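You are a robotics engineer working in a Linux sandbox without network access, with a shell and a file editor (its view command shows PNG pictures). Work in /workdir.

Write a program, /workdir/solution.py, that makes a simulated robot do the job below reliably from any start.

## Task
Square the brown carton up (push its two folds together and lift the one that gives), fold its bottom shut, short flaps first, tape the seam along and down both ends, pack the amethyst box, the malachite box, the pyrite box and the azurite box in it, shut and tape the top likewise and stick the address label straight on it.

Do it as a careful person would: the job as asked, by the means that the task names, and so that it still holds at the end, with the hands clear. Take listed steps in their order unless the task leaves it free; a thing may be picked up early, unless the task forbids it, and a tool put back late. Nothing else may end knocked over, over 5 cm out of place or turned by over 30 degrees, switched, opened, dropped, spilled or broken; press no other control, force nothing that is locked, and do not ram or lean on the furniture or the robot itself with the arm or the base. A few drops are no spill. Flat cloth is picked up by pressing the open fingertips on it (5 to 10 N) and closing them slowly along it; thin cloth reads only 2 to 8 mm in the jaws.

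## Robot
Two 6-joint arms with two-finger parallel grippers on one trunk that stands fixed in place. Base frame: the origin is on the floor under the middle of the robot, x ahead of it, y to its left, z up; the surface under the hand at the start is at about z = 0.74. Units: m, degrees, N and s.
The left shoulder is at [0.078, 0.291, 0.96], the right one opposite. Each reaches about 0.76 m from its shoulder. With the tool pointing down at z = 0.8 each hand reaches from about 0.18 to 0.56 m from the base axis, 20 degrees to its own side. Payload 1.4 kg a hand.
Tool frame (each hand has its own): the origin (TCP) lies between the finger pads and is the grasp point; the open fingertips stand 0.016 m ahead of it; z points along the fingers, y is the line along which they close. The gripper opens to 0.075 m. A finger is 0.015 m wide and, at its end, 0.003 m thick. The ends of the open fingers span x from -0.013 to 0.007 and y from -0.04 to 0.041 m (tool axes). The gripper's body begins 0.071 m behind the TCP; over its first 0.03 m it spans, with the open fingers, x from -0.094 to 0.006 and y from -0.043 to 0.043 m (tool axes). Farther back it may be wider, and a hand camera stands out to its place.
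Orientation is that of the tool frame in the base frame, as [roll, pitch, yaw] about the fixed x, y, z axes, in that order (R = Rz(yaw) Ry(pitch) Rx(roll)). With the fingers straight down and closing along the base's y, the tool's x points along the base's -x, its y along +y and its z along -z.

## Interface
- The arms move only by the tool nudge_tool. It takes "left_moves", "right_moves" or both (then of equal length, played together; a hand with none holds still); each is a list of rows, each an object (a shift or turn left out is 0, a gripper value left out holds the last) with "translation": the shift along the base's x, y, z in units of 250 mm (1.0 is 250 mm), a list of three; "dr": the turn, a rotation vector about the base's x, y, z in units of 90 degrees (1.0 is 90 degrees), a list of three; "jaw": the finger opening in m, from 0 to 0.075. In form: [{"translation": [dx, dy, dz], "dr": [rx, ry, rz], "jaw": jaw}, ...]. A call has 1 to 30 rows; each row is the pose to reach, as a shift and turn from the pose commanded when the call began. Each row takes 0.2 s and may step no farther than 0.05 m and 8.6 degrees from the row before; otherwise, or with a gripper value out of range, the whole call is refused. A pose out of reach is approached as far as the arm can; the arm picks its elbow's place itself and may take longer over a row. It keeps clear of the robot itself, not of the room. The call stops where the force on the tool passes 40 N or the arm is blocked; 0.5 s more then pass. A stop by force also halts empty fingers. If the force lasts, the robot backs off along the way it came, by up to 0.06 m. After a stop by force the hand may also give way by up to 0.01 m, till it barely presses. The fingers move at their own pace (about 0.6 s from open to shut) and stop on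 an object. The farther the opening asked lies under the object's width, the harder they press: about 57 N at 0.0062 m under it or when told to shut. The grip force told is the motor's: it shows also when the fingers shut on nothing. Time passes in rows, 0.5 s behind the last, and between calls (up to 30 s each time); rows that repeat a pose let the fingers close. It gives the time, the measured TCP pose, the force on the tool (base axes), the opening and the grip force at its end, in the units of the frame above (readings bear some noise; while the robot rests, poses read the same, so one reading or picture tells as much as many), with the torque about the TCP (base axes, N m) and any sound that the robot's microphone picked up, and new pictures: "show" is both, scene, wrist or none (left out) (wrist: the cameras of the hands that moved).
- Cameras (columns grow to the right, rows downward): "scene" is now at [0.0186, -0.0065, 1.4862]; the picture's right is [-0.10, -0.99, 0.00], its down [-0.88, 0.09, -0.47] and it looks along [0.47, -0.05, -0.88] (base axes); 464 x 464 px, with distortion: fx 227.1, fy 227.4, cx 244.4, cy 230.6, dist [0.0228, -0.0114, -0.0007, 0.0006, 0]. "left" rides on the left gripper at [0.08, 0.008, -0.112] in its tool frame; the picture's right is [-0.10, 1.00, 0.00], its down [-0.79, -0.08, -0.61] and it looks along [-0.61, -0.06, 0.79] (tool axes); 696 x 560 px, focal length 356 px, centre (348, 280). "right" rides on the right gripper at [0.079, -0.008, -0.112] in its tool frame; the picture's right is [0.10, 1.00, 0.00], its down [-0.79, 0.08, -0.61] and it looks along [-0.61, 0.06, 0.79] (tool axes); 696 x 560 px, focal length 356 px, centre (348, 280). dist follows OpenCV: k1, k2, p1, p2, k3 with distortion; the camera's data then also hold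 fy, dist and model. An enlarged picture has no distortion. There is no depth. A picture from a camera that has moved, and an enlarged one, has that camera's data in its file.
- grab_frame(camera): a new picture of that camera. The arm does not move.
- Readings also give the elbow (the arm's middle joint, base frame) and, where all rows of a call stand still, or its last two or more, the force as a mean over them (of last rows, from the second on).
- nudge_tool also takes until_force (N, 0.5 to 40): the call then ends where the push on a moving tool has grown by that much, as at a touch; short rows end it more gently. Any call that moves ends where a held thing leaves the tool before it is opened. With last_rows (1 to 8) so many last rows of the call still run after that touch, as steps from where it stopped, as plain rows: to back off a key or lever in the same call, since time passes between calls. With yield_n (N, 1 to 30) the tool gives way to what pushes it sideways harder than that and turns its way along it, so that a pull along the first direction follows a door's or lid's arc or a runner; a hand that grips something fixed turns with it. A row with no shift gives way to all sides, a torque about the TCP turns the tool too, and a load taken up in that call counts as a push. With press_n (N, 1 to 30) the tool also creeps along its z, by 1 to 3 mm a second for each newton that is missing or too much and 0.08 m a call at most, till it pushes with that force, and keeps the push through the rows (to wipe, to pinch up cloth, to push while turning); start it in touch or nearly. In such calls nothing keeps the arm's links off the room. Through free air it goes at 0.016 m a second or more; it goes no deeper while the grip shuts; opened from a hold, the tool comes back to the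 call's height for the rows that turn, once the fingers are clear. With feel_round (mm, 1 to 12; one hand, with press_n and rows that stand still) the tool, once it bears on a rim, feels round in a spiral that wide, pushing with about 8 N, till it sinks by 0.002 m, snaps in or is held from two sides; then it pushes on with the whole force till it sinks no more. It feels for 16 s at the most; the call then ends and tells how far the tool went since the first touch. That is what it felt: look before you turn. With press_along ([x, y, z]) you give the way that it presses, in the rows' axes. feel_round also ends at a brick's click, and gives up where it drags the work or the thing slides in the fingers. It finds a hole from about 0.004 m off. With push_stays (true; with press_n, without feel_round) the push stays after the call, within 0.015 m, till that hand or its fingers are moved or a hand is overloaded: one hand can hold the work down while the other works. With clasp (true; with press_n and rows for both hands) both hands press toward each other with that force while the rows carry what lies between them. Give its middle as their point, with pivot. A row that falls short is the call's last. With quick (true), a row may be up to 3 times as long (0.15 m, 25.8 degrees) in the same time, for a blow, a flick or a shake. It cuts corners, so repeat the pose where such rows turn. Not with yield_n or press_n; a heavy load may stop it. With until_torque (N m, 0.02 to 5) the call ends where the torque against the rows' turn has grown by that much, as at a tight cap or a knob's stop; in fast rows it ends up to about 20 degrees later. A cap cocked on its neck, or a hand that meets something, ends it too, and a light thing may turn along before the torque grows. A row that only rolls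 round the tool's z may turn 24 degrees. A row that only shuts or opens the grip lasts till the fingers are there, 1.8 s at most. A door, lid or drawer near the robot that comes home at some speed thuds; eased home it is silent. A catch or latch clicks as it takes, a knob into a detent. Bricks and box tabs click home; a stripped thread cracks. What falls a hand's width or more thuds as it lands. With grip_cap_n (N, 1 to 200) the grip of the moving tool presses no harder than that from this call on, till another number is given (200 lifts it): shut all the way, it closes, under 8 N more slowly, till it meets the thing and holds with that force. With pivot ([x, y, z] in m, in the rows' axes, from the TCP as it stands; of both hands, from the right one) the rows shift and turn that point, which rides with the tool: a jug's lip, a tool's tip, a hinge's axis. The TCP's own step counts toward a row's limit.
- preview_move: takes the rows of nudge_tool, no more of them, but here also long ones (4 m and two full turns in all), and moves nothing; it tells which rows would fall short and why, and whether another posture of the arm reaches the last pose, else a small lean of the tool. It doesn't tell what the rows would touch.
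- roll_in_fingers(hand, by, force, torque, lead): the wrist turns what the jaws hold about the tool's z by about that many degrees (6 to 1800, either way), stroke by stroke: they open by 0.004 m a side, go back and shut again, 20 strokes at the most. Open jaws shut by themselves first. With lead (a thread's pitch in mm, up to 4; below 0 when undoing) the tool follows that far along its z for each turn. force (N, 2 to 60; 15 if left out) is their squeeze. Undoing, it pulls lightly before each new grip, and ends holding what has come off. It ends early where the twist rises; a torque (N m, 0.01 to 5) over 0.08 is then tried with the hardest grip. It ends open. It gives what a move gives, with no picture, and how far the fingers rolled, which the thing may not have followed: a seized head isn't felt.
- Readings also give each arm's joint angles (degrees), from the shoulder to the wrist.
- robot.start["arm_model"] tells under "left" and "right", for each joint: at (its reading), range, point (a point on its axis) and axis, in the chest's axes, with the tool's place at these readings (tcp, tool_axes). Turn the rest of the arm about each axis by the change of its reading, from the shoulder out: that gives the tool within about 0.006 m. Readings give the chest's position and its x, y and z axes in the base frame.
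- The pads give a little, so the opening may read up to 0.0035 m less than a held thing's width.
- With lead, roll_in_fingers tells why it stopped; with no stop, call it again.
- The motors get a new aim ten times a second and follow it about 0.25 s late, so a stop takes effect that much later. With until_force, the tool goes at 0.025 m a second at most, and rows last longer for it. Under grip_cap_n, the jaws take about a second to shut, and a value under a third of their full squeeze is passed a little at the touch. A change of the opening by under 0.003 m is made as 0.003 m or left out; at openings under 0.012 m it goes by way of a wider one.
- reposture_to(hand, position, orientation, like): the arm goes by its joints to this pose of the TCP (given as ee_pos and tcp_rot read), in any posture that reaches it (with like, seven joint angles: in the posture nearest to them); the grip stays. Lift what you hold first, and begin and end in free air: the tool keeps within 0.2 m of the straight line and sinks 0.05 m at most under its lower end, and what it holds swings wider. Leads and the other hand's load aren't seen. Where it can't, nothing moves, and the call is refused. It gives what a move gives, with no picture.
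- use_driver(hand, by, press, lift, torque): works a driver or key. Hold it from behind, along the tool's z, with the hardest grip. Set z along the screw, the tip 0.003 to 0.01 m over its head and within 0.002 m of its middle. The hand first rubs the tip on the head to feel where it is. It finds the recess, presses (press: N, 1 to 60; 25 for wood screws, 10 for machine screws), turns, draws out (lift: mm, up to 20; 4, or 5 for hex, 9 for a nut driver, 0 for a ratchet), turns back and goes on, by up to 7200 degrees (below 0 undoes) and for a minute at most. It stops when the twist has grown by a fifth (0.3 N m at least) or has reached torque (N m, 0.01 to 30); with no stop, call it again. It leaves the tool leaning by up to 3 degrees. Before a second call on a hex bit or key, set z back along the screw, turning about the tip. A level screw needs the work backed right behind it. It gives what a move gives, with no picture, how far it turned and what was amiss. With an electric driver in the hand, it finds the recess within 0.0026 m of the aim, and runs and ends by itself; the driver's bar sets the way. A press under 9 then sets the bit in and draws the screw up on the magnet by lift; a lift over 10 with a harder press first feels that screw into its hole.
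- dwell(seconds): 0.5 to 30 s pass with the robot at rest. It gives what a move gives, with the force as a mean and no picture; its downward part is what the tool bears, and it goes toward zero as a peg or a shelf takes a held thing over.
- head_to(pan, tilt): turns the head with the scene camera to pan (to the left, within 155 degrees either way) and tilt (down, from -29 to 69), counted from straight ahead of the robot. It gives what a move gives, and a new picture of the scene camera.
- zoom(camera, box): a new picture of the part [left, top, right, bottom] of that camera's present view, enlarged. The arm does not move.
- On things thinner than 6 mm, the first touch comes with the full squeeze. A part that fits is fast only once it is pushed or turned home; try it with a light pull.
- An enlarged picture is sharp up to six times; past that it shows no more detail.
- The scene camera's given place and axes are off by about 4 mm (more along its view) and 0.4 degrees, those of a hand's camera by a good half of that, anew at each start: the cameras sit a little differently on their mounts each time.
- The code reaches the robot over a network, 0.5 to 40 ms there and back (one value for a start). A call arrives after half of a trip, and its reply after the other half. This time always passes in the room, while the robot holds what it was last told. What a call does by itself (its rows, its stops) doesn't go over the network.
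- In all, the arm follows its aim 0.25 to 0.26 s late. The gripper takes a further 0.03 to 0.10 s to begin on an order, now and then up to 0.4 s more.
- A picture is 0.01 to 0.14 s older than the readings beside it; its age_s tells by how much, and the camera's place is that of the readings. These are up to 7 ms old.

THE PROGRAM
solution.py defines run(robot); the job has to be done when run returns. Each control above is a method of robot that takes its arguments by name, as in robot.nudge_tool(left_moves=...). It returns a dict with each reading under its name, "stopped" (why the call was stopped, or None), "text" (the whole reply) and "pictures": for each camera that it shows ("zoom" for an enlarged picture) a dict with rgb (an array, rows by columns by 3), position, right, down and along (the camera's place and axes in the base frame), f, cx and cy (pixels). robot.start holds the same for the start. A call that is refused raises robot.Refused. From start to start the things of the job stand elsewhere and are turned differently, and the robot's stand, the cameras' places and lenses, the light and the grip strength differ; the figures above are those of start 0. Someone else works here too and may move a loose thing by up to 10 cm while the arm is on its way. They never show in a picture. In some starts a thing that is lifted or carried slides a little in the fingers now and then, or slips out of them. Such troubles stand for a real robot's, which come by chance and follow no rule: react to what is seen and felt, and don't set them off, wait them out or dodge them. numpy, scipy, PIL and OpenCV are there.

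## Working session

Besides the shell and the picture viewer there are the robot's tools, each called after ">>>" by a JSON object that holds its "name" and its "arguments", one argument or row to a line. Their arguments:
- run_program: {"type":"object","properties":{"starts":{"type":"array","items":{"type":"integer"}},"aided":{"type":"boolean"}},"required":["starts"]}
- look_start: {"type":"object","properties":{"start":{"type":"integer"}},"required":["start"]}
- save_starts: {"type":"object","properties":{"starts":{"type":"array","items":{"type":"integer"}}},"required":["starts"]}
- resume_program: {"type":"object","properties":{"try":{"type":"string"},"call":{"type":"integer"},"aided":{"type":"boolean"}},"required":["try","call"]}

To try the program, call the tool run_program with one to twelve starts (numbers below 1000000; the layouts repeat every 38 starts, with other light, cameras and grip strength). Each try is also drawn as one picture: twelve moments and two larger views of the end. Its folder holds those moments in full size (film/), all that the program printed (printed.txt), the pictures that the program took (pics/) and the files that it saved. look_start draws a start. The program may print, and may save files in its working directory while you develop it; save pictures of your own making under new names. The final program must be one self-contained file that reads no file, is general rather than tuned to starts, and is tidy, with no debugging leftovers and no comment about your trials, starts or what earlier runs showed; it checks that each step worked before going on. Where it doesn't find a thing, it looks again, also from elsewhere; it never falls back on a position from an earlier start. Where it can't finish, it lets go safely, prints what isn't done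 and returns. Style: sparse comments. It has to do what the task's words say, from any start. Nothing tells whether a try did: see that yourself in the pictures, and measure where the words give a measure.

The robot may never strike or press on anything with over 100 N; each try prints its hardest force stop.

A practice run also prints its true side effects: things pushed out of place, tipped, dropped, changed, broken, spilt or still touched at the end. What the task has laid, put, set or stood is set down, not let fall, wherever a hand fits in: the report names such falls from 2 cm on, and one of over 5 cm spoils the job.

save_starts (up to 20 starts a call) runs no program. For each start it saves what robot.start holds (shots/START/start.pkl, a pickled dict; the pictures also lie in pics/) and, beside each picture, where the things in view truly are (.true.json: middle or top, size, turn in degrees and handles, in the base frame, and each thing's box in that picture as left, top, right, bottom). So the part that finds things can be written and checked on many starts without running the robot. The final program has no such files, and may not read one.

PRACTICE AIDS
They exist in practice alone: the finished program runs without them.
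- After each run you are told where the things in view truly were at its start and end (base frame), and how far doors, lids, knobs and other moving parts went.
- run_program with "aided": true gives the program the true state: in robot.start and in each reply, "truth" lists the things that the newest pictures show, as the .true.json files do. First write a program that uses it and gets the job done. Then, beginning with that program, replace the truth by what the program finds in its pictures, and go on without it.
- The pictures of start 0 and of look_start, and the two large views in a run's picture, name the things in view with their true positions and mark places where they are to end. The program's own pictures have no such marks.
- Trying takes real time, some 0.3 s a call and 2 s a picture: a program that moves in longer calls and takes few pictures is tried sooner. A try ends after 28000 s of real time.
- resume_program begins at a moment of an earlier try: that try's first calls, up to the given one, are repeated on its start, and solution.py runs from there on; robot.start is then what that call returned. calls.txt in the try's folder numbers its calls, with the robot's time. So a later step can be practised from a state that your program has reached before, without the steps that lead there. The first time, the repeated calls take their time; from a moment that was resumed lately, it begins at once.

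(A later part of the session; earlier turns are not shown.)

```bash
cd /workdir && cat src/f_open.py
```

```text
# ------------------------------------------------------ opening the carton

class Folds:
    """Fingertips at both folds of the flat carton.

    It only gives to a push between its two layers. At the fold that stays, closed tips on the table meet that
    height; at the other, the hand leans with its fingers a little apart, one on the table and one at the fold.
    """
    JAW = 0.012

    def __init__(self, bot, carton, along, lean=26):
        self.bot, self.carton, self.along, self.lean = bot, carton, along, lean
        self.stay, self.lift = ('right', 'left') if carton.turned else ('left', 'right')
        self.side = SIDE[self.stay]
        self.across = carton.right * self.side
        self.foot = carton.place((along, 0, TABLE)) - self.across * 0.175
        self.at = {self.stay: vec(-0.003, -0.003 * self.side, 0.016), self.lift: vec(-0.003, (self.JAW / 2 + 0.003) * self.side, 0.016)}
        self.floor = {self.stay: 0.003, self.lift: 0.008}

    def points(self, angle, out=0.0):
        fold = self.foot + self.across * (0.21 + 0.14 * cos(angle) + out) + UP * 0.14 * sin(angle)
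        return {self.stay: self.foot - self.across * out + UP * self.floor[self.stay], self.lift: fold + UP * self.floor[self.lift]}

    def pose(self, hand, P, side, force):
        return self.bot.pose(hand, P, down(self.carton.yaw, 0, -side * SIDE[hand]), self.JAW * (hand == self.lift), self.at[hand], force)

    def goal(self, angle, force=0.0, out=0.0, up=0.0, bear=0.0):
        P = self.points(angle, out)
        push = unit(P[self.stay] - P[self.lift]) * force - UP * bear * 0.6 * (angle == 0)
        return {self.stay: self.pose(self.stay, P[self.stay] + UP * up, np.interp(angle, (30, 80), (26, 34)), self.across * force - UP * bear),
                self.lift: self.pose(self.lift, P[self.lift] + UP * up, self.lean, push)}

    def corner(self, angle, force, up=0.0):
        """The lifting hand alone, bearing down on its fold once that is past square."""
        push = -(UP + self.across * 0.35 * (angle < 125)) * force
        return {self.lift: self.pose(self.lift, self.points(angle)[self.lift] + UP * up, np.interp(angle, (92, 125), (self.lean, 12)), push)}

    def span(self):
        return np.linalg.norm(self.bot.point('left', self.at['left']) - self.bot.point('right', self.at['right']))

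    def balls(self):
        balls = [self.bot.balls(h, pose) for h, pose in self.goal(0, out=0.02).items()]
        return np.vstack([m for m, _ in balls]), np.concatenate([r for _, r in balls])

    def reach(self):
        goals = (self.goal(0, up=0.04), self.goal(0, 8, bear=5), self.goal(6, 21, bear=5), self.goal(92, 4), self.corner(120, 6), self.corner(138, 6))
        return min(room(h, pose) for goal in goals for h, pose in goal.items())


def between(a, b, t):
    return replace(a, centre=a.centre + (b.centre - a.centre) * t, yaw=a.yaw + (b.yaw - a.yaw) * t)


def opened(flat):
    return replace(flat, centre=flat.centre + flat.right * (0.07 if flat.turned else -0.07), stance='lying')


def plan_folds(job):
    """Where the flat is best opened, and the balls that fill the room which this takes."""
    bot, flat, fixed = job.bot, job.carton, job.blocks(job.carton, *job.boxes.values())
    side = -1 if flat.turned else 1
    ideal = job.spot + vec(0.02, -0.03 - 0.07 * side, 0)
    rim = dots(rectangle(0.118, 0.177, TABLE + 0.005), 0.025)[0]
    leaning = np.array([(x, (0.18 + d) * side, TABLE + d) for x in np.linspace(-0.118, 0.118, 9) for d in (0.015, 0.033, 0.055, 0.075)])

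    def rate(there, along):
        folds = Folds(bot, there, along)
        clasp = Clasp(opened(there).middle + there.ahead * -0.026 * side, there.yaw, -22 if side > 0 else 6).goal(bot, out=0.025, up=0.03)
        card = np.vstack([between(flat, there, t).place(rim) for t in (0.35, 0.7, 1)] + [there.place(leaning)])
        middles, radii = folds.balls()
        balls = np.vstack([middles, card]), np.r_[radii, np.full(len(card), -0.006)]
        reach = min(folds.reach(), *(room(h, pose) + 4 for h, pose in clasp.items()))
        cost = (sum(gap(*balls, box.blocks()) < 0.012 for box in job.boxes.values())
                + 300 * max(0, 0.016 - gap(*balls, fixed)) + 0.3 * max(0, 10 - reach) + max(0, 4 - reach)
                + 100 * max(0, job.table_from + 0.07 - min(there.centre[0], folds.foot[0] + 0.045))
                + 4 * apart(there.centre, ideal) + 0.01 * abs(there.yaw) + 3 * abs(along) + 0.4 * (there is not flat))
        return cost, folds, balls
    places = [flat] + [replace(flat, centre=ideal + vec(x, y, 0), yaw=yaw) for x in np.arange(-0.08, 0.061, 0.02)
                       for y in np.arange(-0.1, 0.101, 0.02) for yaw in (-12, 0, 12)]
    return min((rate(there, along) for there in places for along in (-0.035, 0)), key=lambda r: r[0])[1:]


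def on_flat(bot, flat, force=np.zeros(3), up=0.0):
    """Closed fingertips on top of the flat carton."""
    goal = {}
    for h, s in SIDE.items():
        P = flat.place((-0.03, 0.075 * s, TABLE + 0.013 + up))
        more = np.clip((apart(P, (0.06, 0.3 * s)) - 0.45) * 8, 0, 1)
        lean = np.interp(P[0], (0.29, 0.38), (-12, 8)) + 12 * more
        goal[h] = bot.pose(h, P, down(0, lean, -(22 + 6 * more) * s), 0, vec(0, 0, 0.016), force)
    return goal


def slide_flat(job, there):
    bot, flat = job.bot, job.carton
    job.travel(on_flat(bot, flat, up=0.03))
    bot.settle(*HANDS)
    press = -UP * 4
    drag = press + (there.centre - flat.centre) / max(apart(there.centre, flat.centre), 0.02) * 3.5
    bot.go(on_flat(bot, flat), on_flat(bot, flat, press), step=0.008)
    bot.go(*[on_flat(bot, between(flat, there, t), drag) for t in np.linspace(0, 1, 5)], step=0.01)
    bot.go(on_flat(bot, there, press / 2), on_flat(bot, there), on_flat(bot, there, up=0.04), step=0.01)
    job.carton = there


def come_to_folds(job):
    """Makes room, slides the flat to its place and brings the hands over its folds."""
    for _ in range(4):
        folds, balls = plan_folds(job)
        if clear_boxes(job, balls):
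            continue
        for _ in range(3):
            if job.carton.differs(folds.carton, 0.009, 4):
                slide_flat(job, folds.carton)
            job.travel(folds.goal(0, out=0.02, up=0.06))
            job.bot.settle(*HANDS)
            job.carton, score = fit(job.look(level(job.carton.centre, 0.76), 0.55), job.carton, 0.04, 10)
            if score < 0.42 or not job.carton.differs(folds.carton, 0.011, 5):
                break
        if score >= 0.42 and job.boxes_stay():
            return Folds(job.bot, job.carton, folds.along, (26, 24, 28, 22, 27)[job.attempt % 5])
        job.look_round()
    raise Trouble('there is no room to open the carton')


def push_open(job):
    bot, folds = job.bot, come_to_folds(job)
    stay, lift = folds.stay, folds.lift

    def give_up(why, *angles):
        bot.go(*[folds.goal(a, 6, bear=2) for a in angles], folds.goal(0), folds.goal(0, out=0.015), step=0.012)
        raise Trouble(why)
    bot.go(folds.goal(0, out=0.02, up=0.012), hold=1)
    bot.go(folds.goal(0, out=0.02, up=-0.008), step=0.007)
    felt = {h: bot.point(h, folds.at[h])[2] - TABLE for h in HANDS}
    if any(felt[h] > folds.floor[h] + 0.007 + 0.002 * job.attempt for h in HANDS):
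        raise Trouble('something lies under the fingers')
    folds.floor = felt
    bot.go(folds.goal(0, 2, bear=2.5), folds.goal(0, 5, bear=3), folds.goal(0, 8, bear=5), step=0.008)
    flat = folds.span()
    for angle, force, bear in ((5, 14, 5), (6, 20 + min(job.attempt, 3), 5), (16, 17, 4), (30, 12, 3), (45, 8, 2)):
        if folds.span() < 0.312 - 0.0005 * angle:
            give_up('a finger slipped off its fold')
        bot.go(folds.goal(angle, force, bear=bear), step=0.012, turn=4)
    if flat - folds.span() < 0.012:
        give_up('the carton did not open', 30, 15, 0)
    bot.go(*[folds.goal(angle, force, bear=2) for angle, force in ((60, 6), (75, 5), (92, 4))], step=0.012, turn=4)
    job.expect(opened(job.carton))

    # Leaned well past square for a while, the creases spring back to square.
    corner = folds.corner
    bot.go(corner(94, 9), step=0.01, hold=2)
    bot.go({stay: folds.goal(92, out=0.012)[stay]}, {stay: folds.goal(92, out=0.025, up=0.05)[stay]})
    job.park(stay)
    bot.go(corner(105, 8), corner(120, 6), corner(132, 6), corner(138, 6), step=0.012)
    bot.wait(10)
    bot.go(corner(125, 3), corner(110, 0, 0.002), corner(95, 0, 0.004), corner(85, 0, 0.008), corner(80, 0, 0.05), step=0.012)


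def square_up(job):
    if job.carton.stance == 'flat':
        push_open(job)
    job.park()
    job.see_carton()


@dataclass(frozen=True, eq=False)
class Clasp:
    """Closed fingertips on both end walls.

    pitch turns the hands about the line between them. The right one is set off by askew and the left one
    against it, so that their push shears the carton.
    """
    point: np.ndarray
    yaw: float
    pitch: float = 0.0
    askew: tuple = (0, 0, 0)

    def goal(self, bot, force=0.0, out=0.0, up=0.0, bear=0.0):
        goal, turn = {}, rot(UP, self.yaw)
        for h, s in SIDE.items():
            P = self.point + turn @ (EY * (LENGTH / 2 + 0.0025 + out) - self.askew) * s + UP * up
            goal[h] = bot.pose(h, P, turn @ rot(EY, self.pitch) @ down(0, 0, -32 * s), 0, vec(0, -0.003 * s, 0.015),
                               turn @ EY * -s * force + UP * bear)
        return goal

    def reach(self, bot):
        return min(room(h, pose) for goal in (self.goal(bot, out=0.035, up=0.03), self.goal(bot, 3.5)) for h, pose in goal.items())


def take_by_ends(job, grip, force, **how):
    """Clasps the carton at a point that is counted from its middle."""
    def clasp():
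        return Clasp(job.carton.middle + rot(UP, job.carton.yaw) @ grip, job.carton.yaw, **how)
    bot = job.bot
    job.hover(lambda: clasp().goal(bot, out=0.025), 0.03)
    bot.go(clasp().goal(bot, out=0.02))
    bot.settle(*HANDS)
    bot.go(clasp().goal(bot), clasp().goal(bot, force), step=0.008)
    return clasp()


def let_go(bot, clasp):
    bot.go(clasp.goal(bot), clasp.goal(bot, out=0.025), step=0.01)
    bot.go(clasp.goal(bot, out=0.035, up=0.03))


def lay_down(job):
    """Tips the standing carton ahead on to its far wall.

    The wrists turn just as fast as it rises on its edge, so it is all one whether it turns with them or swings between
    the fingertips.
    """
    bot, force = job.bot, 3.5
    there = replace(job.carton, centre=job.spot + EX * max(0.025, job.table_from + 0.135 - job.spot[0]), yaw=0, skew=0,
                    stance='lying', turned=False)
    grip = vec(-0.028, 0, -0.007 if job.carton.flaps[NEAR] > 45 else 0.004)
    end = there.middle + rot(EY, 90) @ grip
    edge = level(there.middle - EX * (WALL / 2 + FLAP), TABLE)

    def arc(angle):
        return edge + rot(EY, angle - 90) @ (end - edge)

    def utmost(point, yaw, pitches):
        fine = [p for p in pitches if min(room(h, pose) for h, pose in Clasp(point, yaw, p).goal(bot, out=0.03, up=0.03).items()) > 4]
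        return fine[0] if fine else pitches[-1]
    first = utmost(job.carton.middle + rot(UP, job.carton.yaw) @ grip, job.carton.yaw, np.arange(-39, -10, 3))
    turn = min(57, utmost(end, 0, np.arange(21, 0, -3)) - first)
    start = take_by_ends(job, grip, force, pitch=first)
    # With its heavy end swinging under, the shut carton may go all the way round.
    job.expect(there, *[replace(there, stance='upright', flaps=UNFOLDED)] * (there.flaps[NEAR] > 45))
    rise = [Clasp(level(start.point + (arc(46) - start.point) * t, arc(min(turn * t, 42))[2] + 0.01), start.yaw * (1 - t), first + turn * t)
            for t in np.linspace(0, 1, 9)[1:]]
    bot.go(*[clasp.goal(bot, force, bear=0.25) for clasp in rise], step=0.008, turn=4)
    roll = [Clasp(P, 0, first + turn) for P in (arc(46), arc(58), arc(72) - UP * 0.003, end + UP * 0.018, end - vec(0.025, 0, 0.003))]
    for clasp in roll:
        bot.go(clasp.goal(bot, force, bear=-0.5), step=0.008)
    let_go(bot, roll[-1])
    job.recognise()
    if job.carton.stance == 'bottom up':
        raise Trouble('the carton did not tip over')


def raise_up(job, **state):
    """Stands the lying carton on its far end, holding it by the upper flap at its near end."""
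    bot, there = job.bot, replace(job.carton, centre=job.spot, yaw=0, skew=0, **state)
    lead, sag = 25, 0.02
    corner = vec(there.middle[2] - TABLE, 0, -(WIDTH + CARD) / 2)

    def hold(angle, up=0.0, back=0.0, jaw=None):
        """Up to the hand's own lead the carton rises on its edge; from there on it hangs free."""
        t, lying = max(0, (angle - lead) / (90 - lead)), job.carton
        tipped = lying.middle + rot(UP, lying.yaw) @ (corner - rot(EY, min(angle, lead)) @ corner)
        middle = level(tipped + (there.middle - tipped) * t, TABLE - (rot(EY, angle) @ corner)[2] + sag + up)
        turn = rot(UP, lying.yaw * (1 - t))
        R = turn @ rot(EY, max(angle, lead)) @ frame(heading(-45), UP)
        return {'left': bot.pose('left', middle + turn @ rot(EY, angle) @ vec(-0.088, 0.025, WIDTH / 2) - R[:, 2] * back, R, jaw)}
    job.hover(lambda: hold(0, back=0.08, jaw=0.075), 0)
    bot.go(hold(0, -0.008, 0.05))
    bot.settle('left')
    bot.go(hold(0, -0.012), step=0.012)
    bot.grip('left', 0, rows=7, grip_cap_n=9)
    job.expect(there)
    bot.go(hold(lead / 3), hold(lead * 2 / 3), hold(lead), step=0.008)
    if not 0.0005 < bot.grip('left', 0, grip_cap_n=30) < 0.008:
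        raise Trouble('the flap is not in the fingers')
    for angles in ((lead, 40, 50), (60, 70), (80,)):
        bot.go(*[hold(a, 0.016) for a in angles], step=0.01, turn=4)
    bot.go(hold(92, 0.006), hold(90, -0.018), step=0.006, turn=4, hold=1)
    bot.go(hold(90, -0.018, jaw=0.03), hold=3)
    bot.go(hold(90, -0.012, 0.065), step=0.012)
    job.recognise()
    if job.carton.stance == 'lying':
        raise Trouble('the carton does not stand')


def stand_up(job):
    """A carton that lay with its bottom away from the robot needs two more quarter turns."""
    while job.carton.stance == 'lying' or job.carton.turned:
        if job.carton.stance == 'lying':
            raise_up(job, stance='bottom up')
        else:
            lay_down(job)
    straighten(job)


def turn_upright(job):
    if job.carton.stance == 'bottom up':
        straighten(job)
        lay_down(job)
    if job.carton.stance == 'lying':
        raise_up(job, stance='upright', flaps=UNFOLDED)


def straighten(job, yaw=0.0, within=7.0):
    """Slides the standing carton back to the work spot, and square, where it has drifted."""
    for _ in range(3):
        skew = job.carton.skew
        if not job.carton.differs(Thing(job.spot, yaw), 0.018, within) and -5 < skew < 12:
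            return
        askew = EX * (0.018 if skew < -3 else 0.005 * (job.carton.stance == 'bottom up' and skew < 6))
        ends = job.carton, replace(job.carton, centre=job.spot, yaw=yaw, skew=0)
        pitch = max((-14, -6, -22, 2, 10), key=lambda pitch: min(8, *(Clasp(end.middle, end.yaw, pitch).reach(job.bot) for end in ends)))
        take_by_ends(job, np.zeros(3), 3, pitch=pitch, askew=askew)
        job.carton, there = ends[1], Clasp(ends[1].middle, yaw, pitch, askew)
        job.bot.go(there.goal(job.bot, 3), step=0.01, turn=3)
        let_go(job.bot, there)
        job.see_carton()


def cheeks(bot, M, yaw, force=0.0, out=0.0):
    """Closed fingertips on both long walls, for any yaw from 0 to -180."""
    def through(*values):
        return np.interp(-yaw, (0, 90, 180), values)
    more = max(0, M[0] - 0.39) * 250
    axes = {'left': down(through(0, -10, 0), through(22, 18, 25 + more), through(-33, -35, -47)),
            'right': down(0, through(5 + more, 10, 22), 33)}
    return {h: bot.pose(h, M - heading(yaw) * SIDE[h] * (WIDTH / 2 + 0.008 + out) - UP * 0.018, axes[h], 0,
                        force=heading(yaw) * SIDE[h] * force) for h in HANDS}


def turn_round(job):
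    """Turns the shut carton till its taped end is on the left."""
    bot = job.bot

    def taped_yaw():
        pic = job.see_carton()
        return job.carton.yaw - 180 * (not seam_is_taped(pic, job.carton, (0.07, 0.09)))
    if job.attempt and wrap(taped_yaw() + 90) < -50:
        return straighten(job)
    yaw = wrap(taped_yaw() + 90) - 90 if job.attempt else job.carton.yaw
    job.hover(lambda: cheeks(bot, job.carton.at(), yaw + wrap(job.carton.yaw - yaw, 180), out=0.025), 0.045)
    M, yaw = job.carton.at(), yaw + wrap(job.carton.yaw - yaw, 180)
    there = level(job.spot, M[2])
    bot.go(cheeks(bot, M, yaw, out=0.025))
    bot.settle(*HANDS)
    job.carton = replace(job.carton, yaw=90)
    job.expect(replace(job.carton, centre=job.spot, yaw=2))
    bot.go(cheeks(bot, M, yaw), cheeks(bot, M, yaw, 3), step=0.012)
    bot.go(*[cheeks(bot, M + (there - M) * t, yaw + (-196 - yaw) * t, 3) for t in np.linspace(0, 1, 30)[1:]], turn=7)
    free = cheeks(bot, there, -196, out=0.02)
    bot.go(free, {h: raised(pose, 0.045) for h, pose in free.items()}, step=0.015)
    job.park()
    job.recognise()
    if abs(wrap(taped_yaw() + 180)) > 40:
        raise Trouble('the carton did not turn round')
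    straighten(job)
```

```bash
cd /workdir && cat src/h_boxes.py src/i_tape.py
```

```text
# ------------------------------------------------------------------- boxes

GRIP_AT = vec(0, 0, 0.008)
GRIP_Z = TABLE + BOX[2] - 0.006


@dataclass(frozen=True)
class Grip:
    """A way to take a box; turn is counted from fingers that close across its width."""
    hand: str
    turn: float
    lean: float = 0.0
    side: float = 0.0

    @property
    def span(self):
        return BOX[1] if self.turn % 180 == 0 else BOX[0]

    def pose(self, bot, box, back=0.0, jaw=None, force=None):
        R = down(box.yaw + self.turn, self.lean, self.side)
        return bot.pose(self.hand, box.place(UP * GRIP_Z) - unit(R[:, 2] - UP) * back, R, jaw, GRIP_AT, force)

    def margin(self, bot, box, blocks):
        """Above 0 where the hand can reach the box so and keeps clear of the blocks."""
        poses = [self.pose(bot, box, back, min(self.span + 0.022, 0.075)) for back in (0, 0.055)]
        reach = min(room(self.hand, pose) for pose in poses)
        if reach < 0:
            return reach - 100
        return min(reach - 5, 1000 * min(gap(*bot.balls(self.hand, pose), blocks) for pose in poses) - 6)

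    def merit(self, bot, box, blocks):
        return min(self.margin(bot, box, blocks), 4) - abs(self.lean) / 15 - abs(self.side) / 8 - (self.hand == 'right') - (self.span > 0.05)


PACKING_GRIPS = [Grip('left', turn, lean) for turn in (0, 180) for lean in (0, 8, -8)]
OTHER_GRIPS = [Grip(hand, turn, lean, side) for hand in HANDS for turn in (0, 180, 90, -90)
               for lean in (0, 15, -15, 30, -30, 42) for side in (0, 12, -12, 22, -22)]


def take_box(job, name, grips):
    """Lifts a box, with the hand's own camera for the last of the way; gives the grip."""
    bot = job.bot
    for _ in range(3):
        box = job.boxes[name]
        grip = max(grips, key=lambda g: g.merit(bot, box, job.blocks(box)))
        hand, jaw = grip.hand, min(grip.span + 0.022, 0.075)
        if grip.margin(bot, box, job.blocks(box)) < -12:
            raise Trouble(f'the {name} box cannot be reached')
        job.park(*(h for h in HANDS if h != hand))
        job.travel({hand: grip.pose(bot, box, 0.055, jaw)})
        bot.settle(hand)
        pic = job.look_from(hand)
        seen, score = fit(pic, box, 0.022, 12, 0.012)
        if score > 0.55 and shows_box(pic, name, seen):
            break
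        job.look_round()
    else:
        raise Trouble(f'the {name} box does not stay put')
    bot.go({hand: grip.pose(bot, seen, 0.028, jaw)})
    bot.settle(hand)
    bot.go({hand: grip.pose(bot, seen, 0, jaw)}, step=0.01)
    bot.settle(hand)
    bot.grip(hand, 0, rows=7, grip_cap_n=12)
    if abs(bot.width(hand) - grip.span) > 0.007:
        bot.grip(hand, jaw)
        raise Trouble(f'the {name} box is not in the fingers')
    R = grip.pose(bot, seen)[1]
    corners = np.array([(x, y, z) for x in (-0.02, 0.02) for y in (-0.011, 0.011) for z in (-0.013, -0.003)])
    bot.load[hand] = (np.column_stack([corners @ rot(UP, seen.yaw).T @ R + GRIP_AT, np.full(8, 0.014)]),)
    del job.boxes[name]
    job.held_box = seen, grip
    bot.go({hand: grip.pose(bot, seen, 0.055)}, step=0.012)
    return grip


def check_held(job, grip):
    if abs(job.bot.width(grip.hand) - grip.span) > 0.007:
        raise Trouble('a box slipped from the fingers')


def plan_move(job, name, balls):
    """A place for a box where it is out of the way and easy to take, and a grip that brings it there."""
    bot, box = job.bot, job.boxes[name]
    near, crowded = job.blocks(box), job.blocks(box) + room_for_work(job)
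    pic = job.look((0.4, 0.2, TABLE), 0.7)
    plain = cv2.blur(((np.abs(pic.light) < 0.55) & (np.abs(pic.yellow - 0.35) < 0.2)).astype(np.float32), (3, 3))
    patch = np.array([(x, y, TABLE) for x in np.linspace(-0.04, 0.04, 7) for y in np.linspace(-0.04, 0.04, 7)])

    def cost(trial):
        nearest = min(distance(trial.centre, other) for other in (job.label, job.gun, *job.boxes.values()) if other is not box)
        if trial.centre[0] < job.table_from + 0.05 or nearest < 0.055 or distance(trial.centre, job.carton) < 0.04:
            return np.inf
        seen = trial.place(patch)[pic.shows(trial.place(patch), job.blocks())]
        return (apart(trial.centre, (0.36, 0.2)) + 2 * max(0, 0.085 - nearest) + in_the_way(job, trial, balls, crowded, 0.008)
                + (1 - pic.sample(plain, seen).mean() if len(seen) > 20 else 0.2))
    places = [Box(vec(x, y, 0), yaw) for x in np.arange(0.22, 0.55, 0.025) for y in np.arange(-0.05, 0.43, 0.025) for yaw in (0, -45)]
    places = sorted(((cost(trial), trial) for trial in places), key=lambda rated: rated[0])
    plans = []
    for grip in sorted(OTHER_GRIPS, key=lambda g: -g.merit(bot, box, near))[:8]:
        fits = ((price, there) for price, trial in places if price < np.inf
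                for there in (trial, replace(trial, yaw=trial.yaw + 180)) if grip.margin(bot, there, near) > 0)
        price, there = next(fits, (np.inf, None))
        plans.append((price - 0.05 * grip.merit(bot, box, near), there, grip))
    price, there, grip = min(plans, key=lambda plan: plan[0])
    if there is None:
        raise Trouble(f'there is no free place for the {name} box')
    return there, grip


def room_for_work(job):
    return Carton(job.spot, 0, 'upright').blocks()


def in_the_way(job, box, balls, blocks, spare=0.0):
    return (gap(*balls, box.blocks()) < 0.012 + spare or distance(job.spot, box) < 0.145 + spare
            or max(grip.margin(job.bot, box, blocks) for grip in PACKING_GRIPS) < spare * 400)


def put_box(job, there, grip):
    bot, hand = job.bot, grip.hand
    job.travel({hand: grip.pose(bot, there, 0.055)}, pace=0.025)
    check_held(job, grip)
    bot.go({hand: grip.pose(bot, there, 0.012)}, {hand: grip.pose(bot, there, 0, force=-UP * 3)}, step=0.008)
    bot.load[hand] = ()
    bot.grip(hand, min(grip.span + 0.02, 0.075))
    bot.go({hand: grip.pose(bot, there, 0.06)}, step=0.015)


def clear_boxes(job, balls=(np.zeros((1, 3)), 0.0)):
    """Moves the boxes that lie in the way, or where they could not be taken for packing; tells whether there were any."""
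    moved = False
    for name in sorted(job.boxes, key=lambda n: apart(job.boxes[n].centre, (0.06, 0.3))):
        if in_the_way(job, job.boxes[name], balls, job.label.blocks() + room_for_work(job)):
            job.park()
            there, grip = plan_move(job, name, balls)
            put_box(job, there, take_box(job, name, [grip]))
            job.boxes[name], moved = there, True
    if moved:
        job.look_round()
    return moved


PACKING_YAW = 30
# Row, and how far to the right a box goes down and is let go: the second of a row slides up to the first.
# So all keep to the middle, where the short flaps don't reach.
SLOTS = ((-1, 0.022, 0.022), (-1, -0.05, -0.028), (1, 0.022, 0.022), (1, -0.05, -0.028))


def stow_pose(bot, grip, carton, row, right, outward, height):
    """The left hand with its camera outside the nearer long wall, leaning only as far as its reach asks."""
    P = carton.at(right, outward * row, height - carton.hinge)
    for side in range(0, 29, 2):
        pose = bot.pose('left', P, rot(carton.ahead, -side) @ down(carton.yaw - 90 * (1 + row), grip.lean), None, GRIP_AT)
        if room('left', pose) > 6:
            break
    return {'left': pose}


def stow(job, grip, row, first, last):
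    bot = job.bot
    rest, over = GRIP_Z + 0.008, (-0.015, 0.012, 0.96)

    def path(carton, *points):
        return [stow_pose(bot, grip, carton, row, *point) for point in points]

    def rise(carton, right):
        bot.go(*path(carton, (right, 0.037, 0.81), (right, 0.035, 0.85), (right / 2, 0.022, 0.895), over), step=0.015)
    for _ in range(3):
        job.travel(path(job.carton, over)[0], pace=0.025)
        bot.settle('left')
        check_held(job, grip)
        seen, score = fit_rim(job.look_from('left'), job.carton)
        print('   stow', round(score, 2), mm(rot(UP, -seen.yaw) @ (seen.centre - job.carton.centre)), round(seen.yaw - job.carton.yaw))
        if score > 0.28:
            bot.go(*path(seen, (first / 2, 0.012, 0.925), (first, 0.022, 0.895), (first, 0.036, 0.855)), step=0.015)
            bot.settle('left')
            bot.go(*path(seen, (first, 0.038, 0.82), (first, 0.037, rest + 0.013)), step=0.008, hold=1)
            print('   at', mm(rot(UP, -seen.yaw) @ (bot.point('left', GRIP_AT) - seen.centre)))
            if bot.point('left', GRIP_AT)[2] - seen.centre[2] < rest + 0.026:
                break
            rise(seen, first)
        job.park('left')
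        job.see_carton()
    else:
        raise Trouble('a box does not go into the carton')
    bot.go(*path(seen, (last, 0.036, rest + 0.013), (last, 0.036, rest - 0.003)), step=0.006)
    print('   at', mm(rot(UP, -seen.yaw) @ (bot.point('left', GRIP_AT) - seen.centre)))
    check_held(job, grip)
    bot.load['left'] = ()
    bot.grip('left', BOX[1] + 0.007, rows=5)
    rise(seen, last)
    return job.look_from('left'), seen


def pack(job):
    straighten(job, PACKING_YAW)
    job.look_round()
    while job.boxes:
        margins = {name: max(grip.margin(job.bot, box, job.blocks(box)) for grip in PACKING_GRIPS) for name, box in job.boxes.items()}
        name = max(margins, key=margins.get)
        if margins[name] < -3 and clear_boxes(job):
            continue
        close = stow(job, take_box(job, name, PACKING_GRIPS), *SLOTS[len(job.packed)])
        print('   in', inside(job.bot))
        job.park()
        if not (lies_inside(job.see_carton(), job.carton, name) or lies_inside(*close, name)):
            raise Trouble(f'the {name} box is not in the carton')
        job.packed.append(name)


# -------------------------------------------------------------------- tape

GUN_WEIGHT, GUN_BALANCE = UP * 4.5, vec(0.02, -0.005, -0.003)
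GUN_BALLS = np.array([(*(ROLL + heading(a) * 0.028), 0.028) for a in range(0, 360, 60)]
                     + [(0.105, -0.025, 0, 0.028), (0.135, -0.04, 0, 0.028), (0.14, -0.005, 0, 0.028)]
                     + [(x, -0.017, 0, 0.015) for x in (-0.14, -0.11)])


@dataclass(frozen=True, eq=False)
class GunGrip:
    """Where the right hand holds the handle, and its axes, in those of the gun."""
    at: np.ndarray
    axes: np.ndarray

    def pose(self, bot, origin, G, jaw=None, push=None):
        """Without a push the table bears the gun."""
        P, R = origin + G @ self.at, G @ self.axes
        if push is None:
            return {'right': bot.pose('right', P, R, jaw, np.zeros(3))}
        torque = np.cross(G @ (ROLLER - self.at), push) + np.cross(G @ (GUN_BALANCE - self.at), GUN_WEIGHT)
        return {'right': bot.pose('right', P, R, jaw, np.zeros(3), push + GUN_WEIGHT, torque)}

    def over(self, bot, gun, up=0.0, jaw=None, held=False):
        return self.pose(bot, gun.place(UP * (GUN_Z + up)), rot(UP, gun.yaw), jaw, np.zeros(3) if held else None)

    def reach(self, bot, gun):
        return min(room('right', self.over(bot, gun, up, held=held)['right']) for up, held in ((0, False), (0.06, False), (0.05, True)))

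    def margin(self, job, gun):
        blocks = [TABLE_TOP, *gun.blocks()[1:], *job.blocks(job.gun)]
        return min(self.reach(job.bot, gun), 10, 1000 * gap(*job.bot.balls('right', self.over(job.bot, gun, jaw=0.06)['right']), blocks) + 12)

    def in_hand(self, point):
        return (point - self.at) @ self.axes


# The wrist can bring the gun to the carton only with the second grip, and it takes that only on a gun that points well to the left.
CARRYING = [GunGrip(vec(along, -0.017, 0), down(0, lean, side) @ rot(UP, turn)) for side in (0, 15, -15) for along in (-0.07, -0.09)
            for turn in (0, 180) for lean in (20, 8, 32, -4, 44, -16, -28)]
WORKING = GunGrip(vec(-0.055, -0.017, 0), down(0, 12) @ rot(UP, 180))


def take_gun(job, grip):
    bot = job.bot
    for _ in range(3):
        job.travel(grip.over(bot, job.gun, 0.06, 0.06))
        bot.settle('right')
        seen, score = fit(job.look_from('right'), job.gun, 0.022, 10, 0.012)
        print('   gun', round(score, 2), mm(seen.centre - job.gun.centre), round(seen.yaw - job.gun.yaw))
        if score > 0.4:
            break
        job.look_round()
    else:
        raise Trouble('the tape gun does not stay put')
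    bot.go(grip.over(bot, seen, 0.025))
    bot.settle('right')
    bot.go(grip.over(bot, seen), step=0.012)
    if abs(bot.grip('right', 0, rows=6, grip_cap_n=200) - 0.021) > 0.005:
        bot.grip('right', 0.06)
        raise Trouble('the tape gun is not in the fingers')
    job.gun, job.gun_grip = None, grip
    bot.load['right'] = (np.column_stack([grip.in_hand(GUN_BALLS[:, :3]), GUN_BALLS[:, 3]]),)
    bot.go(grip.over(bot, seen, 0.005, held=True), grip.over(bot, seen, 0.03, held=True), step=0.015)


def put_gun(job, there):
    bot, grip = job.bot, job.gun_grip
    job.travel(grip.over(bot, there, 0.03, held=True), pace=0.03)
    bot.go(grip.over(bot, there, 0.002, held=True), grip.over(bot, there), step=0.008)
    bot.load['right'] = ()
    job.gun, job.gun_grip = there, None
    bot.grip('right', 0.06)
    bot.go(grip.over(bot, there, 0.06), step=0.02)


def move_gun(job, there):
    """Where no grip serves both places, it turns the gun as far as one can and takes it anew."""
    for _ in range(3):
        stops = [replace(there, yaw=there.yaw + part * wrap(job.gun.yaw - there.yaw)) for part in (0, 0.3, 0.5, 0.7, 0.9)]
        grips = [(grip.margin(job, job.gun), grip) for grip in CARRYING]
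        for stop in stops:
            margin, grip = max(((min(margin, grip.margin(job, stop)), grip) for margin, grip in grips), key=lambda rated: rated[0])
            if margin > 2:
                break
        else:
            raise Trouble('the tape gun is out of reach')
        take_gun(job, grip)
        put_gun(job, stop)
        if stop is stops[0]:
            return
    raise Trouble('the tape gun cannot be brought round')


def gun_stand(job):
    """Where the gun lies between its uses."""
    def cost(gun):
        return (max(0, 12 - WORKING.reach(job.bot, gun)) + max(0, 12 - CARRYING[0].reach(job.bot, gun)) + 0.02 * gun.yaw
                + 200 * max(0, 0.26 - distance(job.spot, gun)) + 300 * max(0, job.table_from + 0.08 - gun.centre[0])
                + 10 * apart(gun.centre, job.gun_home.centre))
    return min((Gun(vec(x, y, 0), yaw) for x in np.arange(0.38, 0.57, 0.03) for y in np.arange(-0.53, -0.35, 0.03)
                for yaw in (42, 50, 60)), key=cost)


def rolling(bot, carton, right, up, push=np.zeros(3), off=np.zeros(3)):
    """The gun head down, its roller at this place in the plane of the seam."""
    G = rot(carton.ahead, 5) @ np.column_stack([-UP, carton.right, -carton.ahead])
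    return WORKING.pose(bot, carton.at(right, 0, up) + off - G @ ROLLER, G, push=push)


def holding(bot, carton, up, jaw, force):
    """The left hand with a finger on each long flap."""
    return {'left': bot.pose('left', carton.at(-0.01, 0, up), down(carton.yaw - 90, 40), jaw, vec(-0.003, 0, 0.015), force)}


def find_bias(job, pic, end, seen):
    """What the roller is off its reading: a light touch on the seam tells its height, and the picture the rest."""
    bot, heights = job.bot, []
    for up in np.arange(0.05, -0.03, -0.007):
        bot.go(rolling(bot, job.carton, 0.05, up, off=end - seen))
        heights.append(bot.point('right', WORKING.in_hand(ROLLER))[2])
        if len(heights) > 3 and heights[-3] - heights[-1] < 0.004:
            bot.go(rolling(bot, job.carton, 0.055, up + 0.04, off=end - seen))
            print('   touch', mm(np.array(heights) - job.carton.hinge))
            return end - pic.point(pic.pixel(seen), end[2] - heights[-1] + job.carton.hinge + CARD + ROLLER_RADIUS)
    raise Trouble('the roller does not meet the carton')


def stroke(job):
    """Rolls out to the right end, then up its wall and along the seam past the middle."""
    bot = job.bot
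    wall, top = LENGTH / 2 + 0.0025 + ROLLER_RADIUS, CARD + ROLLER_RADIUS
    job.travel(rolling(bot, job.carton, 0.21, 0.05), pace=0.03)
    job.see_carton()
    bot.go(rolling(bot, job.carton, 0.17, -0.03))
    end = bot.point('right', WORKING.in_hand(ROLLER + UP * 0.025))
    pic = job.look(end, 0.2)
    seen = find_roller(pic, end)
    if seen is None:
        raise Trouble('the roller of the tape gun is not to be seen')

    job.travel(holding(bot, job.carton, 0.08, 0.075, np.zeros(3)))
    bot.settle('left')
    bot.go(*[holding(bot, job.carton, up, jaw, -UP * force) for up, jaw, force in
             ((0.04, 0.075, 0), (0.034, 0.062, 6), (0.024, 0.048, 11), (0.012, 0.038, 13), (0.002, 0.036, 17))], step=0.008, hold=1)
    job.see_carton(flaps=SHUT)
    carton, lag = job.carton, np.zeros(3)
    bot.go(rolling(bot, carton, 0.16, 0.055))
    bias = find_bias(job, pic, end, seen)
    print('   roller', mm(end - seen), mm(bias))

    def miss(right, up):
        return carton.at(right, 0, up) + bias - bot.point('right', WORKING.in_hand(ROLLER))

    def gun(right, up, inward=0.0, downward=0.0):
        return rolling(bot, carton, right, up, -carton.right * inward - UP * downward, bias + lag)

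    def both(right, up, inward=0.0, downward=0.0):
        return {**gun(right, up, inward, downward), **holding(bot, carton, 0.002, 0.036, carton.right * inward - UP * 17)}

    def bring(right, up):
        for _ in range(3):
            bot.go(both(right, up), step=0.015)
            if np.linalg.norm(miss(right, up)) < 0.005:
                break
            lag[:] = np.clip(lag + miss(right, up), -0.03, 0.03)
        lag[:] = carton.ahead * (lag @ carton.ahead)

    def set_on(right):
        bring(right, top + 0.014)
        bot.go(both(right, top), both(right, top, 0, 7), step=0.008, hold=1)
    set_on(0.07)
    bot.go(both(0.112, top, 0, 7), both(wall + 0.012, 0, 0, 2), step=0.006)
    bring(wall + 0.015, -0.046)
    bot.go(both(wall, -0.046), both(wall, -0.046, 6.5), step=0.008, hold=1)
    bot.go(both(wall, -0.002, 6.5), step=0.005, hold=1)
    bot.go(both(wall + 0.004, 0), both(wall, top + 0.024), step=0.01)
    set_on(0.08)
    bot.go(both(0.03, top, 1, 7.5), step=0.006)
    bot.go(holding(bot, carton, 0.004, 0.036, -UP * 8), holding(bot, carton, 0.01, 0.036, np.zeros(3)),
           holding(bot, carton, 0.04, 0.036, np.zeros(3)), step=0.015)
    job.park('left')
    bot.go(gun(-0.045, top, 0, 7.5), step=0.006)
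    bot.go(gun(-0.04, top), gun(-0.02, top + 0.04), step=0.012)
    bot.go(gun(0.2, 0.06))


def end_is_taped(job):
    bot, carton = job.bot, job.carton
    job.travel({'right': bot.pose('right', carton.at(0.115, 0, 0.045), down(carton.yaw + 90, 25), 0.075)})
    bot.settle('right')
    close = job.look_from('right')
    job.park()
    pic = job.see_carton()
    return wall_is_taped(close, job.carton) and seam_is_taped(pic, job.carton, np.arange(-0.01, 0.096, 0.015))


def tape_end(job):
    stand = gun_stand(job)
    straighten(job)
    job.park('left')
    if job.gun.differs(stand, 0.04, 20) or WORKING.reach(job.bot, job.gun) < 3:
        move_gun(job, stand)
    take_gun(job, WORKING)
    stroke(job)
    put_gun(job, stand)
    if not end_is_taped(job):
        raise Trouble('the tape did not take')


def return_gun(job):
    job.gun = job.find('tape gun', find_gun, job.gun, 0.4)
    if job.gun.differs(job.gun_home, 0.02, 10):
        move_gun(job, job.gun_home)
        job.park()
        job.gun = job.find('tape gun', find_gun, job.gun, 0.4)
    if job.gun.differs(job.gun_home, 0.03, 18):
        raise Trouble('the tape gun is not back in its place')
```

```bash
cd /workdir && cat src/zz_dev.py tools/dry.py tools/jobs.py tools/build.py
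```

```text
import pickle, glob, builtins, traceback, os
np.set_printoptions(precision=3, suppress=True, linewidth=200)
def log(*a):
    with open('log.txt', 'a') as f: builtins.print(*a, file=f)
print = log
KNOWN = {}
def truth(b):
    d = {t['name'].replace('brown carton', 'C'): t for t in b.now.get('truth') or []}; KNOWN.update(d); return d
def tcarton(d):
    for a, c in (('C', 'C back wall'), ('C left wall', 'C right wall'), ('C left top flap', 'C right top flap'), ('C left bottom flap', 'C right bottom flap'), ('C front top flap', 'C back top flap'), ('C front bottom flap', 'C back bottom flap')):
        if a in d and c in d: k = 'pivot' if 'flap' in a else 'centre'; return (vec(*d[a][k]) + vec(*d[c][k])) / 2
def tstate(b):
    d = truth(b); m = tcarton(d); s = '' if m is None else 'C' + mm(m)
    if 'C' in d: s += f" y{d['C']['yaw']:.0f} t{d['C']['tilt']}"
    g = lambda n: f"{d[n]['now']:.0f}" if n in d else '?'
    s += ' W' + g('C left wall')
    for e in ('bottom', 'top'): s += f' {e[0].upper()}' + '/'.join(g(f'C {w} {e} flap') for w in ('left', 'right', 'front', 'back'))
    return s
def inside(b):
    d = truth(b)
    if 'C inside' not in KNOWN: return '?'
    c = KNOWN['C inside']; P = vec(*c.get('centre', c.get('top'))); yaw = wrap(c['yaw'] - 90, 180)
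    return ' '.join(f"{n[:3]}{mm((rot(UP, -yaw) @ (vec(*d[n + ' box']['centre']) - level(P))) * vec(1, -1, 1))}y{wrap(d[n + ' box']['yaw'] - yaw, 180):.0f}" for n in BOXES if n + ' box' in d and apart(d[n + ' box']['centre'], P) < 0.12)
def mm(v): return '[' + ' '.join(f'{x*1000:.0f}' for x in v) + ']'
def caller():
    return '<'.join(f.name for f in traceback.extract_stack()[::-1] if f.name[0] not in '<_' and f.name not in ('caller', 'go', 'play', 'run', 'look', 'attempt', 'carry_out'))[:48]
def rollpos(b):
    if JOB.gun_grip is not WORKING: return ''
    c = JOB.carton; d = b.point('right', WORKING.in_hand(ROLLER)) - c.at(); return 'R' + mm((d @ c.right, d @ c.ahead, d[2]))
_play = Bot.play
def _p(self, paths, **o):
    for h, path in paths.items():
        w = min(path, key=lambda p: room(h, p))
        if room(h, w) < 1.5: log('   !! reach', caller(), h, round(room(h, w)), np.round(joints(h, w[0], w[1])[0]))
    try: _play(self, paths, **o)
    finally:
        with open('moves.txt', 'a') as f: builtins.print(f"{self.now['t']:.0f}", caller()[:30], *[f"{h[0]}{mm(self.point(h))} e{mm(self.read(h)[0]-self.aim[h][0])} w{self.width(h)*1000:.0f}" for h in paths], rollpos(self), tstate(self), self.now.pop('sound', ''), file=f)
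Bot.play = _p
_Pic = Picture.__init__
def _pi(self, data, shade=None): _Pic(self, data, shade); self.data = data
Picture.__init__ = _pi
SHOTS = []
def _keep(job, pic, kind):
    os.makedirs('looks', exist_ok=True); b = job.bot
    n = f"looks/{b.now['t']:07.1f}_{len(SHOTS):03d}.pkl"; SHOTS.append(n)
    pickle.dump(dict(data=pic.data, shade=pic.shade, who=caller(), kind=kind, now={k: v for k, v in b.now.items() if k not in ('pictures', 'text')},
                     offset={h: v.copy() for h, v in b.offset.items()}, things=freeze(dict(carton=job.carton, gun=job.gun, label=job.label, **job.boxes))), open(n, 'wb'))
    return pic
def freeze(o):
    if isinstance(o, Thing): return ('THING', type(o).__name__, dict(o.__dict__))
    if isinstance(o, Picture): return ('PIC', o.data)
    if isinstance(o, dict): return {k: freeze(v) for k, v in o.items()}
    return o
def thaw(o):
    if isinstance(o, tuple) and len(o) and isinstance(o[0], str) and o[0] == 'THING': return globals()[o[1]](**{k: v for k, v in o[2].items() if k != 'front'})
    if isinstance(o, tuple) and len(o) and isinstance(o[0], str) and o[0] == 'PIC': return Picture(o[1])
    if isinstance(o, dict): return {k: thaw(v) for k, v in o.items()}
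    return o
_look, _lookf, _see = Job.look, Job.look_from, Job.see_carton
Job.look = lambda self, *a: _keep(self, _look(self, *a), 'scene')
Job.look_from = lambda self, h: _keep(self, _lookf(self, h), h)
_fc = fit_carton
def fit_carton(pic, guess, wide):
    r, sc = _fc(pic, guess, wide); b = JOB.bot; m = tcarton(truth(b))
    e = '' if r is None or m is None else mm((r.centre + KNOWN.get('cam', 0) - m)[:2])
    log(f"  {b.now['t']:.0f} see {caller()[11:].replace('see_carton<', '')[:26]}", r and f'{r.stance[:2]}{mm(r.centre[:2])} y{r.yaw:.0f} s{r.skew:.0f}', f'sc{sc:.2f} err{e}', tstate(b))
    return r, sc
def _key(b): return (round(b.now['t'], 1), *b.now['left_ee_pos'], *b.now['right_ee_pos'])
def run(robot):
    global JOB
    job = JOB = Job(robot); b = job.bot; first = 0
    if b.now['t'] > 1:
        for fn in sorted(glob.glob('/workdir/runs/*/ck_*.pkl'))[::-1]:
            ck = pickle.load(open(fn, 'rb'))
            if abs(ck['key'][0] - b.now['t']) < 0.35 and np.allclose(ck['key'][1:], _key(b)[1:], atol=0.0012):
                job.__dict__.update(thaw(ck['job'])); b.__dict__.update(ck['bot']); KNOWN.update(ck['known']); first = ck['i']; log('resumed', fn); break
        else: log('NO CHECKPOINT'); return
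    for i, (what, step) in enumerate(STEPS):
        if i < first: continue
        pickle.dump(dict(key=_key(b), i=i, known=KNOWN, job=freeze({k: v for k, v in job.__dict__.items() if k not in ('robot', 'bot', 'held_box')}),
                         bot={k: v for k, v in b.__dict__.items() if k not in ('robot', 'now')}), open(f'ck_{i:02d}.pkl', 'wb'))
        if i >= LAST: break
        log(f"== {i} {step.__name__} t={b.now['t']}")
        try:
            if not carry_out(job, '  TROUBLE', step): let_go_safely(job); raise Trouble('gave up')
        except Exception as e:
            log('FAILED', repr(e) if isinstance(e, Trouble) else traceback.format_exc()[-900:]); log(tstate(b)); job.look((0.42, -0.1, 0.8), 0.8); return
        if i == 0 and b.now.get('truth'):
            d = truth(b); es = [vec(*d[n + ' box']['centre']) - k.centre for n, k in job.boxes.items() if n + ' box' in d]
            KNOWN['cam'] = level(np.mean(es, axis=0)) if es else np.zeros(3)
            if CHEAT:
                for h in HANDS: b.offset[h] = KNOWN['cam'].copy()
            log('  cam', mm(KNOWN['cam'][:2]), 'flat', mm(job.carton.centre[:2]), round(job.carton.yaw), job.carton.turned, 'spot', mm(job.spot[:2]), 'edge', round(job.table_from, 2), 'gun', mm(job.gun.centre[:2]), round(job.gun.yaw))
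        if step is calibrate: log('  offsets', *[mm(b.offset[h]) for h in HANDS])
    log('end', b.now['t'], tstate(b))
LAST = 99; CHEAT = False
# dry.py [starts]: whole job on a perfect robot without pictures; reports poses near the limits and arms that touch things or each other
import sys,glob,pickle,traceback,re as _re,builtins,time
args=sys.argv[1:]; sys.argv=sys.argv[:1]
src=''.join(open(f).read() for f in sorted(glob.glob('/workdir/src/*.py')) if 'zz_' not in f)
src=src.replace('raise Trouble(f\'there is no free','RAISE(f\'there is no free').replace("raise Trouble('the tape gun is out","RAISE('the tape gun is out").replace('raise Trouble(f\'the {name} box cannot','RAISE(f\'the {name} box cannot').replace("raise Trouble('there is no room","RAISE('there is no room")
src=src.replace('raise Trouble(','(').replace("            give_up(","            (").replace("        give_up(","        (").replace('folds.floor = felt','pass')
src=_re.sub(r"\n *print\('   .*","",src).replace("if bot.point('left', GRIP_AT)[2] - seen","if 1 or bot.point('left', GRIP_AT)[2] - seen")
exec(src); np.set_printoptions(precision=3,suppress=True,linewidth=200)
exec(open('/workdir/tools/jobs.py').read())
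def RAISE(s): raise Trouble(s)
def who(): return '<'.join(f.name for f in traceback.extract_stack()[::-1] if f.name[0] not in '<_' and f.name not in ('who','go','play','main','note_bad'))[:44]
BAD={}
def note_bad(kind,v,*more):
    k=kind+' '+who()
    if k not in BAD or v<BAD[k][0]: BAD[k]=(round(float(v)),*more)
TRUE={}
_loaded=loaded
def _play(self,paths,**o):
    n=len(next(iter(paths.values())))
    for h,path in paths.items():
        w=min(path,key=lambda p:room(h,p))
        if room(h,w)<1: note_bad('reach '+h,room(h,w),np.round(joints(h,w[0],w[1])[0]).astype(int).tolist())
    if 'travel' in who():
        for i in range(0,n,2):
            b={h:self.balls(h,paths[h][i] if h in paths else self.aim[h]) for h in HANDS}
            d=(np.linalg.norm(b['left'][0][:,None]-b['right'][0],axis=2)-b['left'][1][:,None]-b['right'][1]).min()
            if d<0.005: note_bad('arms',d*1000)
            for h in paths:
                g=gap(*b[h],JOB.label.blocks()[1:]+[k for t in JOB.boxes.values() for k in t.blocks()])
                if g<-0.001: note_bad('touch '+h,g*1000)
    for h,path in paths.items():
        self.aim[h]=path[-1][:2]
        for p in path:
            if p[2] is not None: self.now[h+'_width']=p[2]
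Bot.play=_play; Bot.read=lambda s,h: s.aim[h] if hasattr(s,'aim') else (links(h,PARK)[4:]); Bot.wait=lambda s,t:None
Job.turn_head=Job.look=Job.look_from=lambda *a:None
def _see(s,*o,**st): s.carton=replace(s.carton,**st); s.others=[]
Job.see_carton=_see; Job.look_round=lambda s:s.park(); Job.boxes_stay=lambda s:True; Job.find=lambda s,n,f,last,span:last
fit=lambda pic,t,*a:(t,1); fit_rim=fit; shows_box=lies_inside=wall_is_taped=lambda *a:True; flap_stands=lambda *a:False; seam_is_taped=lambda p,c,pl:len(pl)>2
find_roller=lambda pic,P:P; held_label_yaw=lambda p,P,y:y; find_label=lambda *a:Label(JOB.carton.centre,-90)
find_bias=lambda *a:np.zeros(3)
class P0:
    light=yellow=np.zeros((4,4))
    def shows(s,P,*a): return np.ones(len(P),bool)
    def sample(s,im,P): return np.ones(len(P))
Job.look=lambda *a:P0()
EDGE=pickle.load(open('/workdir/tools/edges.pkl','rb'))
def main(s,seed):
    global JOB
    job=JOB=mkjob(s); r=np.random.default_rng(seed); BAD.clear(); job.table_from=EDGE[s]+r.uniform(-0.012,0.012)
    cam=vec(*r.uniform(-0.012,0.012,2),0)
    for n in job.boxes: job.boxes[n]=replace(job.boxes[n],centre=job.boxes[n].centre-cam)
    job.carton=replace(job.carton,centre=job.carton.centre-cam); job.label=replace(job.label,centre=job.label.centre-cam)
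    job.bot.offset={h:cam+vec(*r.uniform(-0.006,0.006,2),0) for h in HANDS}
    job.gun=job.gun_home=Gun(vec(EDGE[s]+r.uniform(0.2,0.28),r.uniform(-0.53,-0.41),0),r.uniform(-15,35)); job.label_side=-1 if job.carton.turned else 1
    job.spot=work_spot(job); t=time.time(); head=f'{s} edge {EDGE[s]} spot {np.round(job.spot[:2],2)}'
    for what,step in STEPS[2:]:
        try: step(job)
        except Trouble as e: print(head,'TROUBLE',what,e); break
    print(head,f'{time.time()-t:.0f}s',*[f'\n     {k} {v}' for k,v in BAD.items()],flush=True)
for s in map(int,args or range(38)): main(s%38,s)
# exec after vis.py: mkjob(s) = offline Job of a layout (from the saved starts)
import os
exec(open('/workdir/tools/layouts.py').read())
class FakeRobot:
    def __init__(s,st): s.start=st
GUNS=pickle.load(open('/workdir/tools/guns.pkl','rb')) if os.path.exists('/workdir/tools/guns.pkl') else {}
def mkjob(s):
    st=pickle.load(open(f'/workdir/shots/{s}/start.pkl','rb')); job=Job(FakeRobot(st)); d=L[s]
    job.boxes={n:Box(level(d[n+' box']['centre']),wrap(d[n+' box']['yaw'],180)) for n in BOXES}
    t=d['address label']; job.label=Label(level(t['centre']),t['yaw']+90)
    w=d['brown carton back wall']; B=vec(*w['pivot']); u=unit(level(vec(*w['centre'])-B))
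    turned=bool(u[1]<0); job.carton=Carton(level(B+u*0.175),yaw_of(u*(-1 if turned else 1))-90,'flat',turned)
    if s in GUNS: job.gun=job.gun_home=Gun(*GUNS[s])
    job.table_from = min(c[0] - np.abs(R[0]) @ half for c, half, R in job.blocks(job.label))
    if job.gun: job.spot=work_spot(job)
    return job
#!/usr/bin/env python3
# build.py            final program;   build.py dev [python lines...]   with the dev hooks
import sys,glob
parts=[f for f in sorted(glob.glob('/workdir/src/*.py')) if len(sys.argv)>1 or 'zz_' not in f]
s=''.join(open(f).read() for f in parts)+''.join(a+'\n' for a in sys.argv[2:])
compile(s,'solution.py','exec')
open('/workdir/solution.py','w').write(s)
print('built',len(s.splitlines()),'lines')
```

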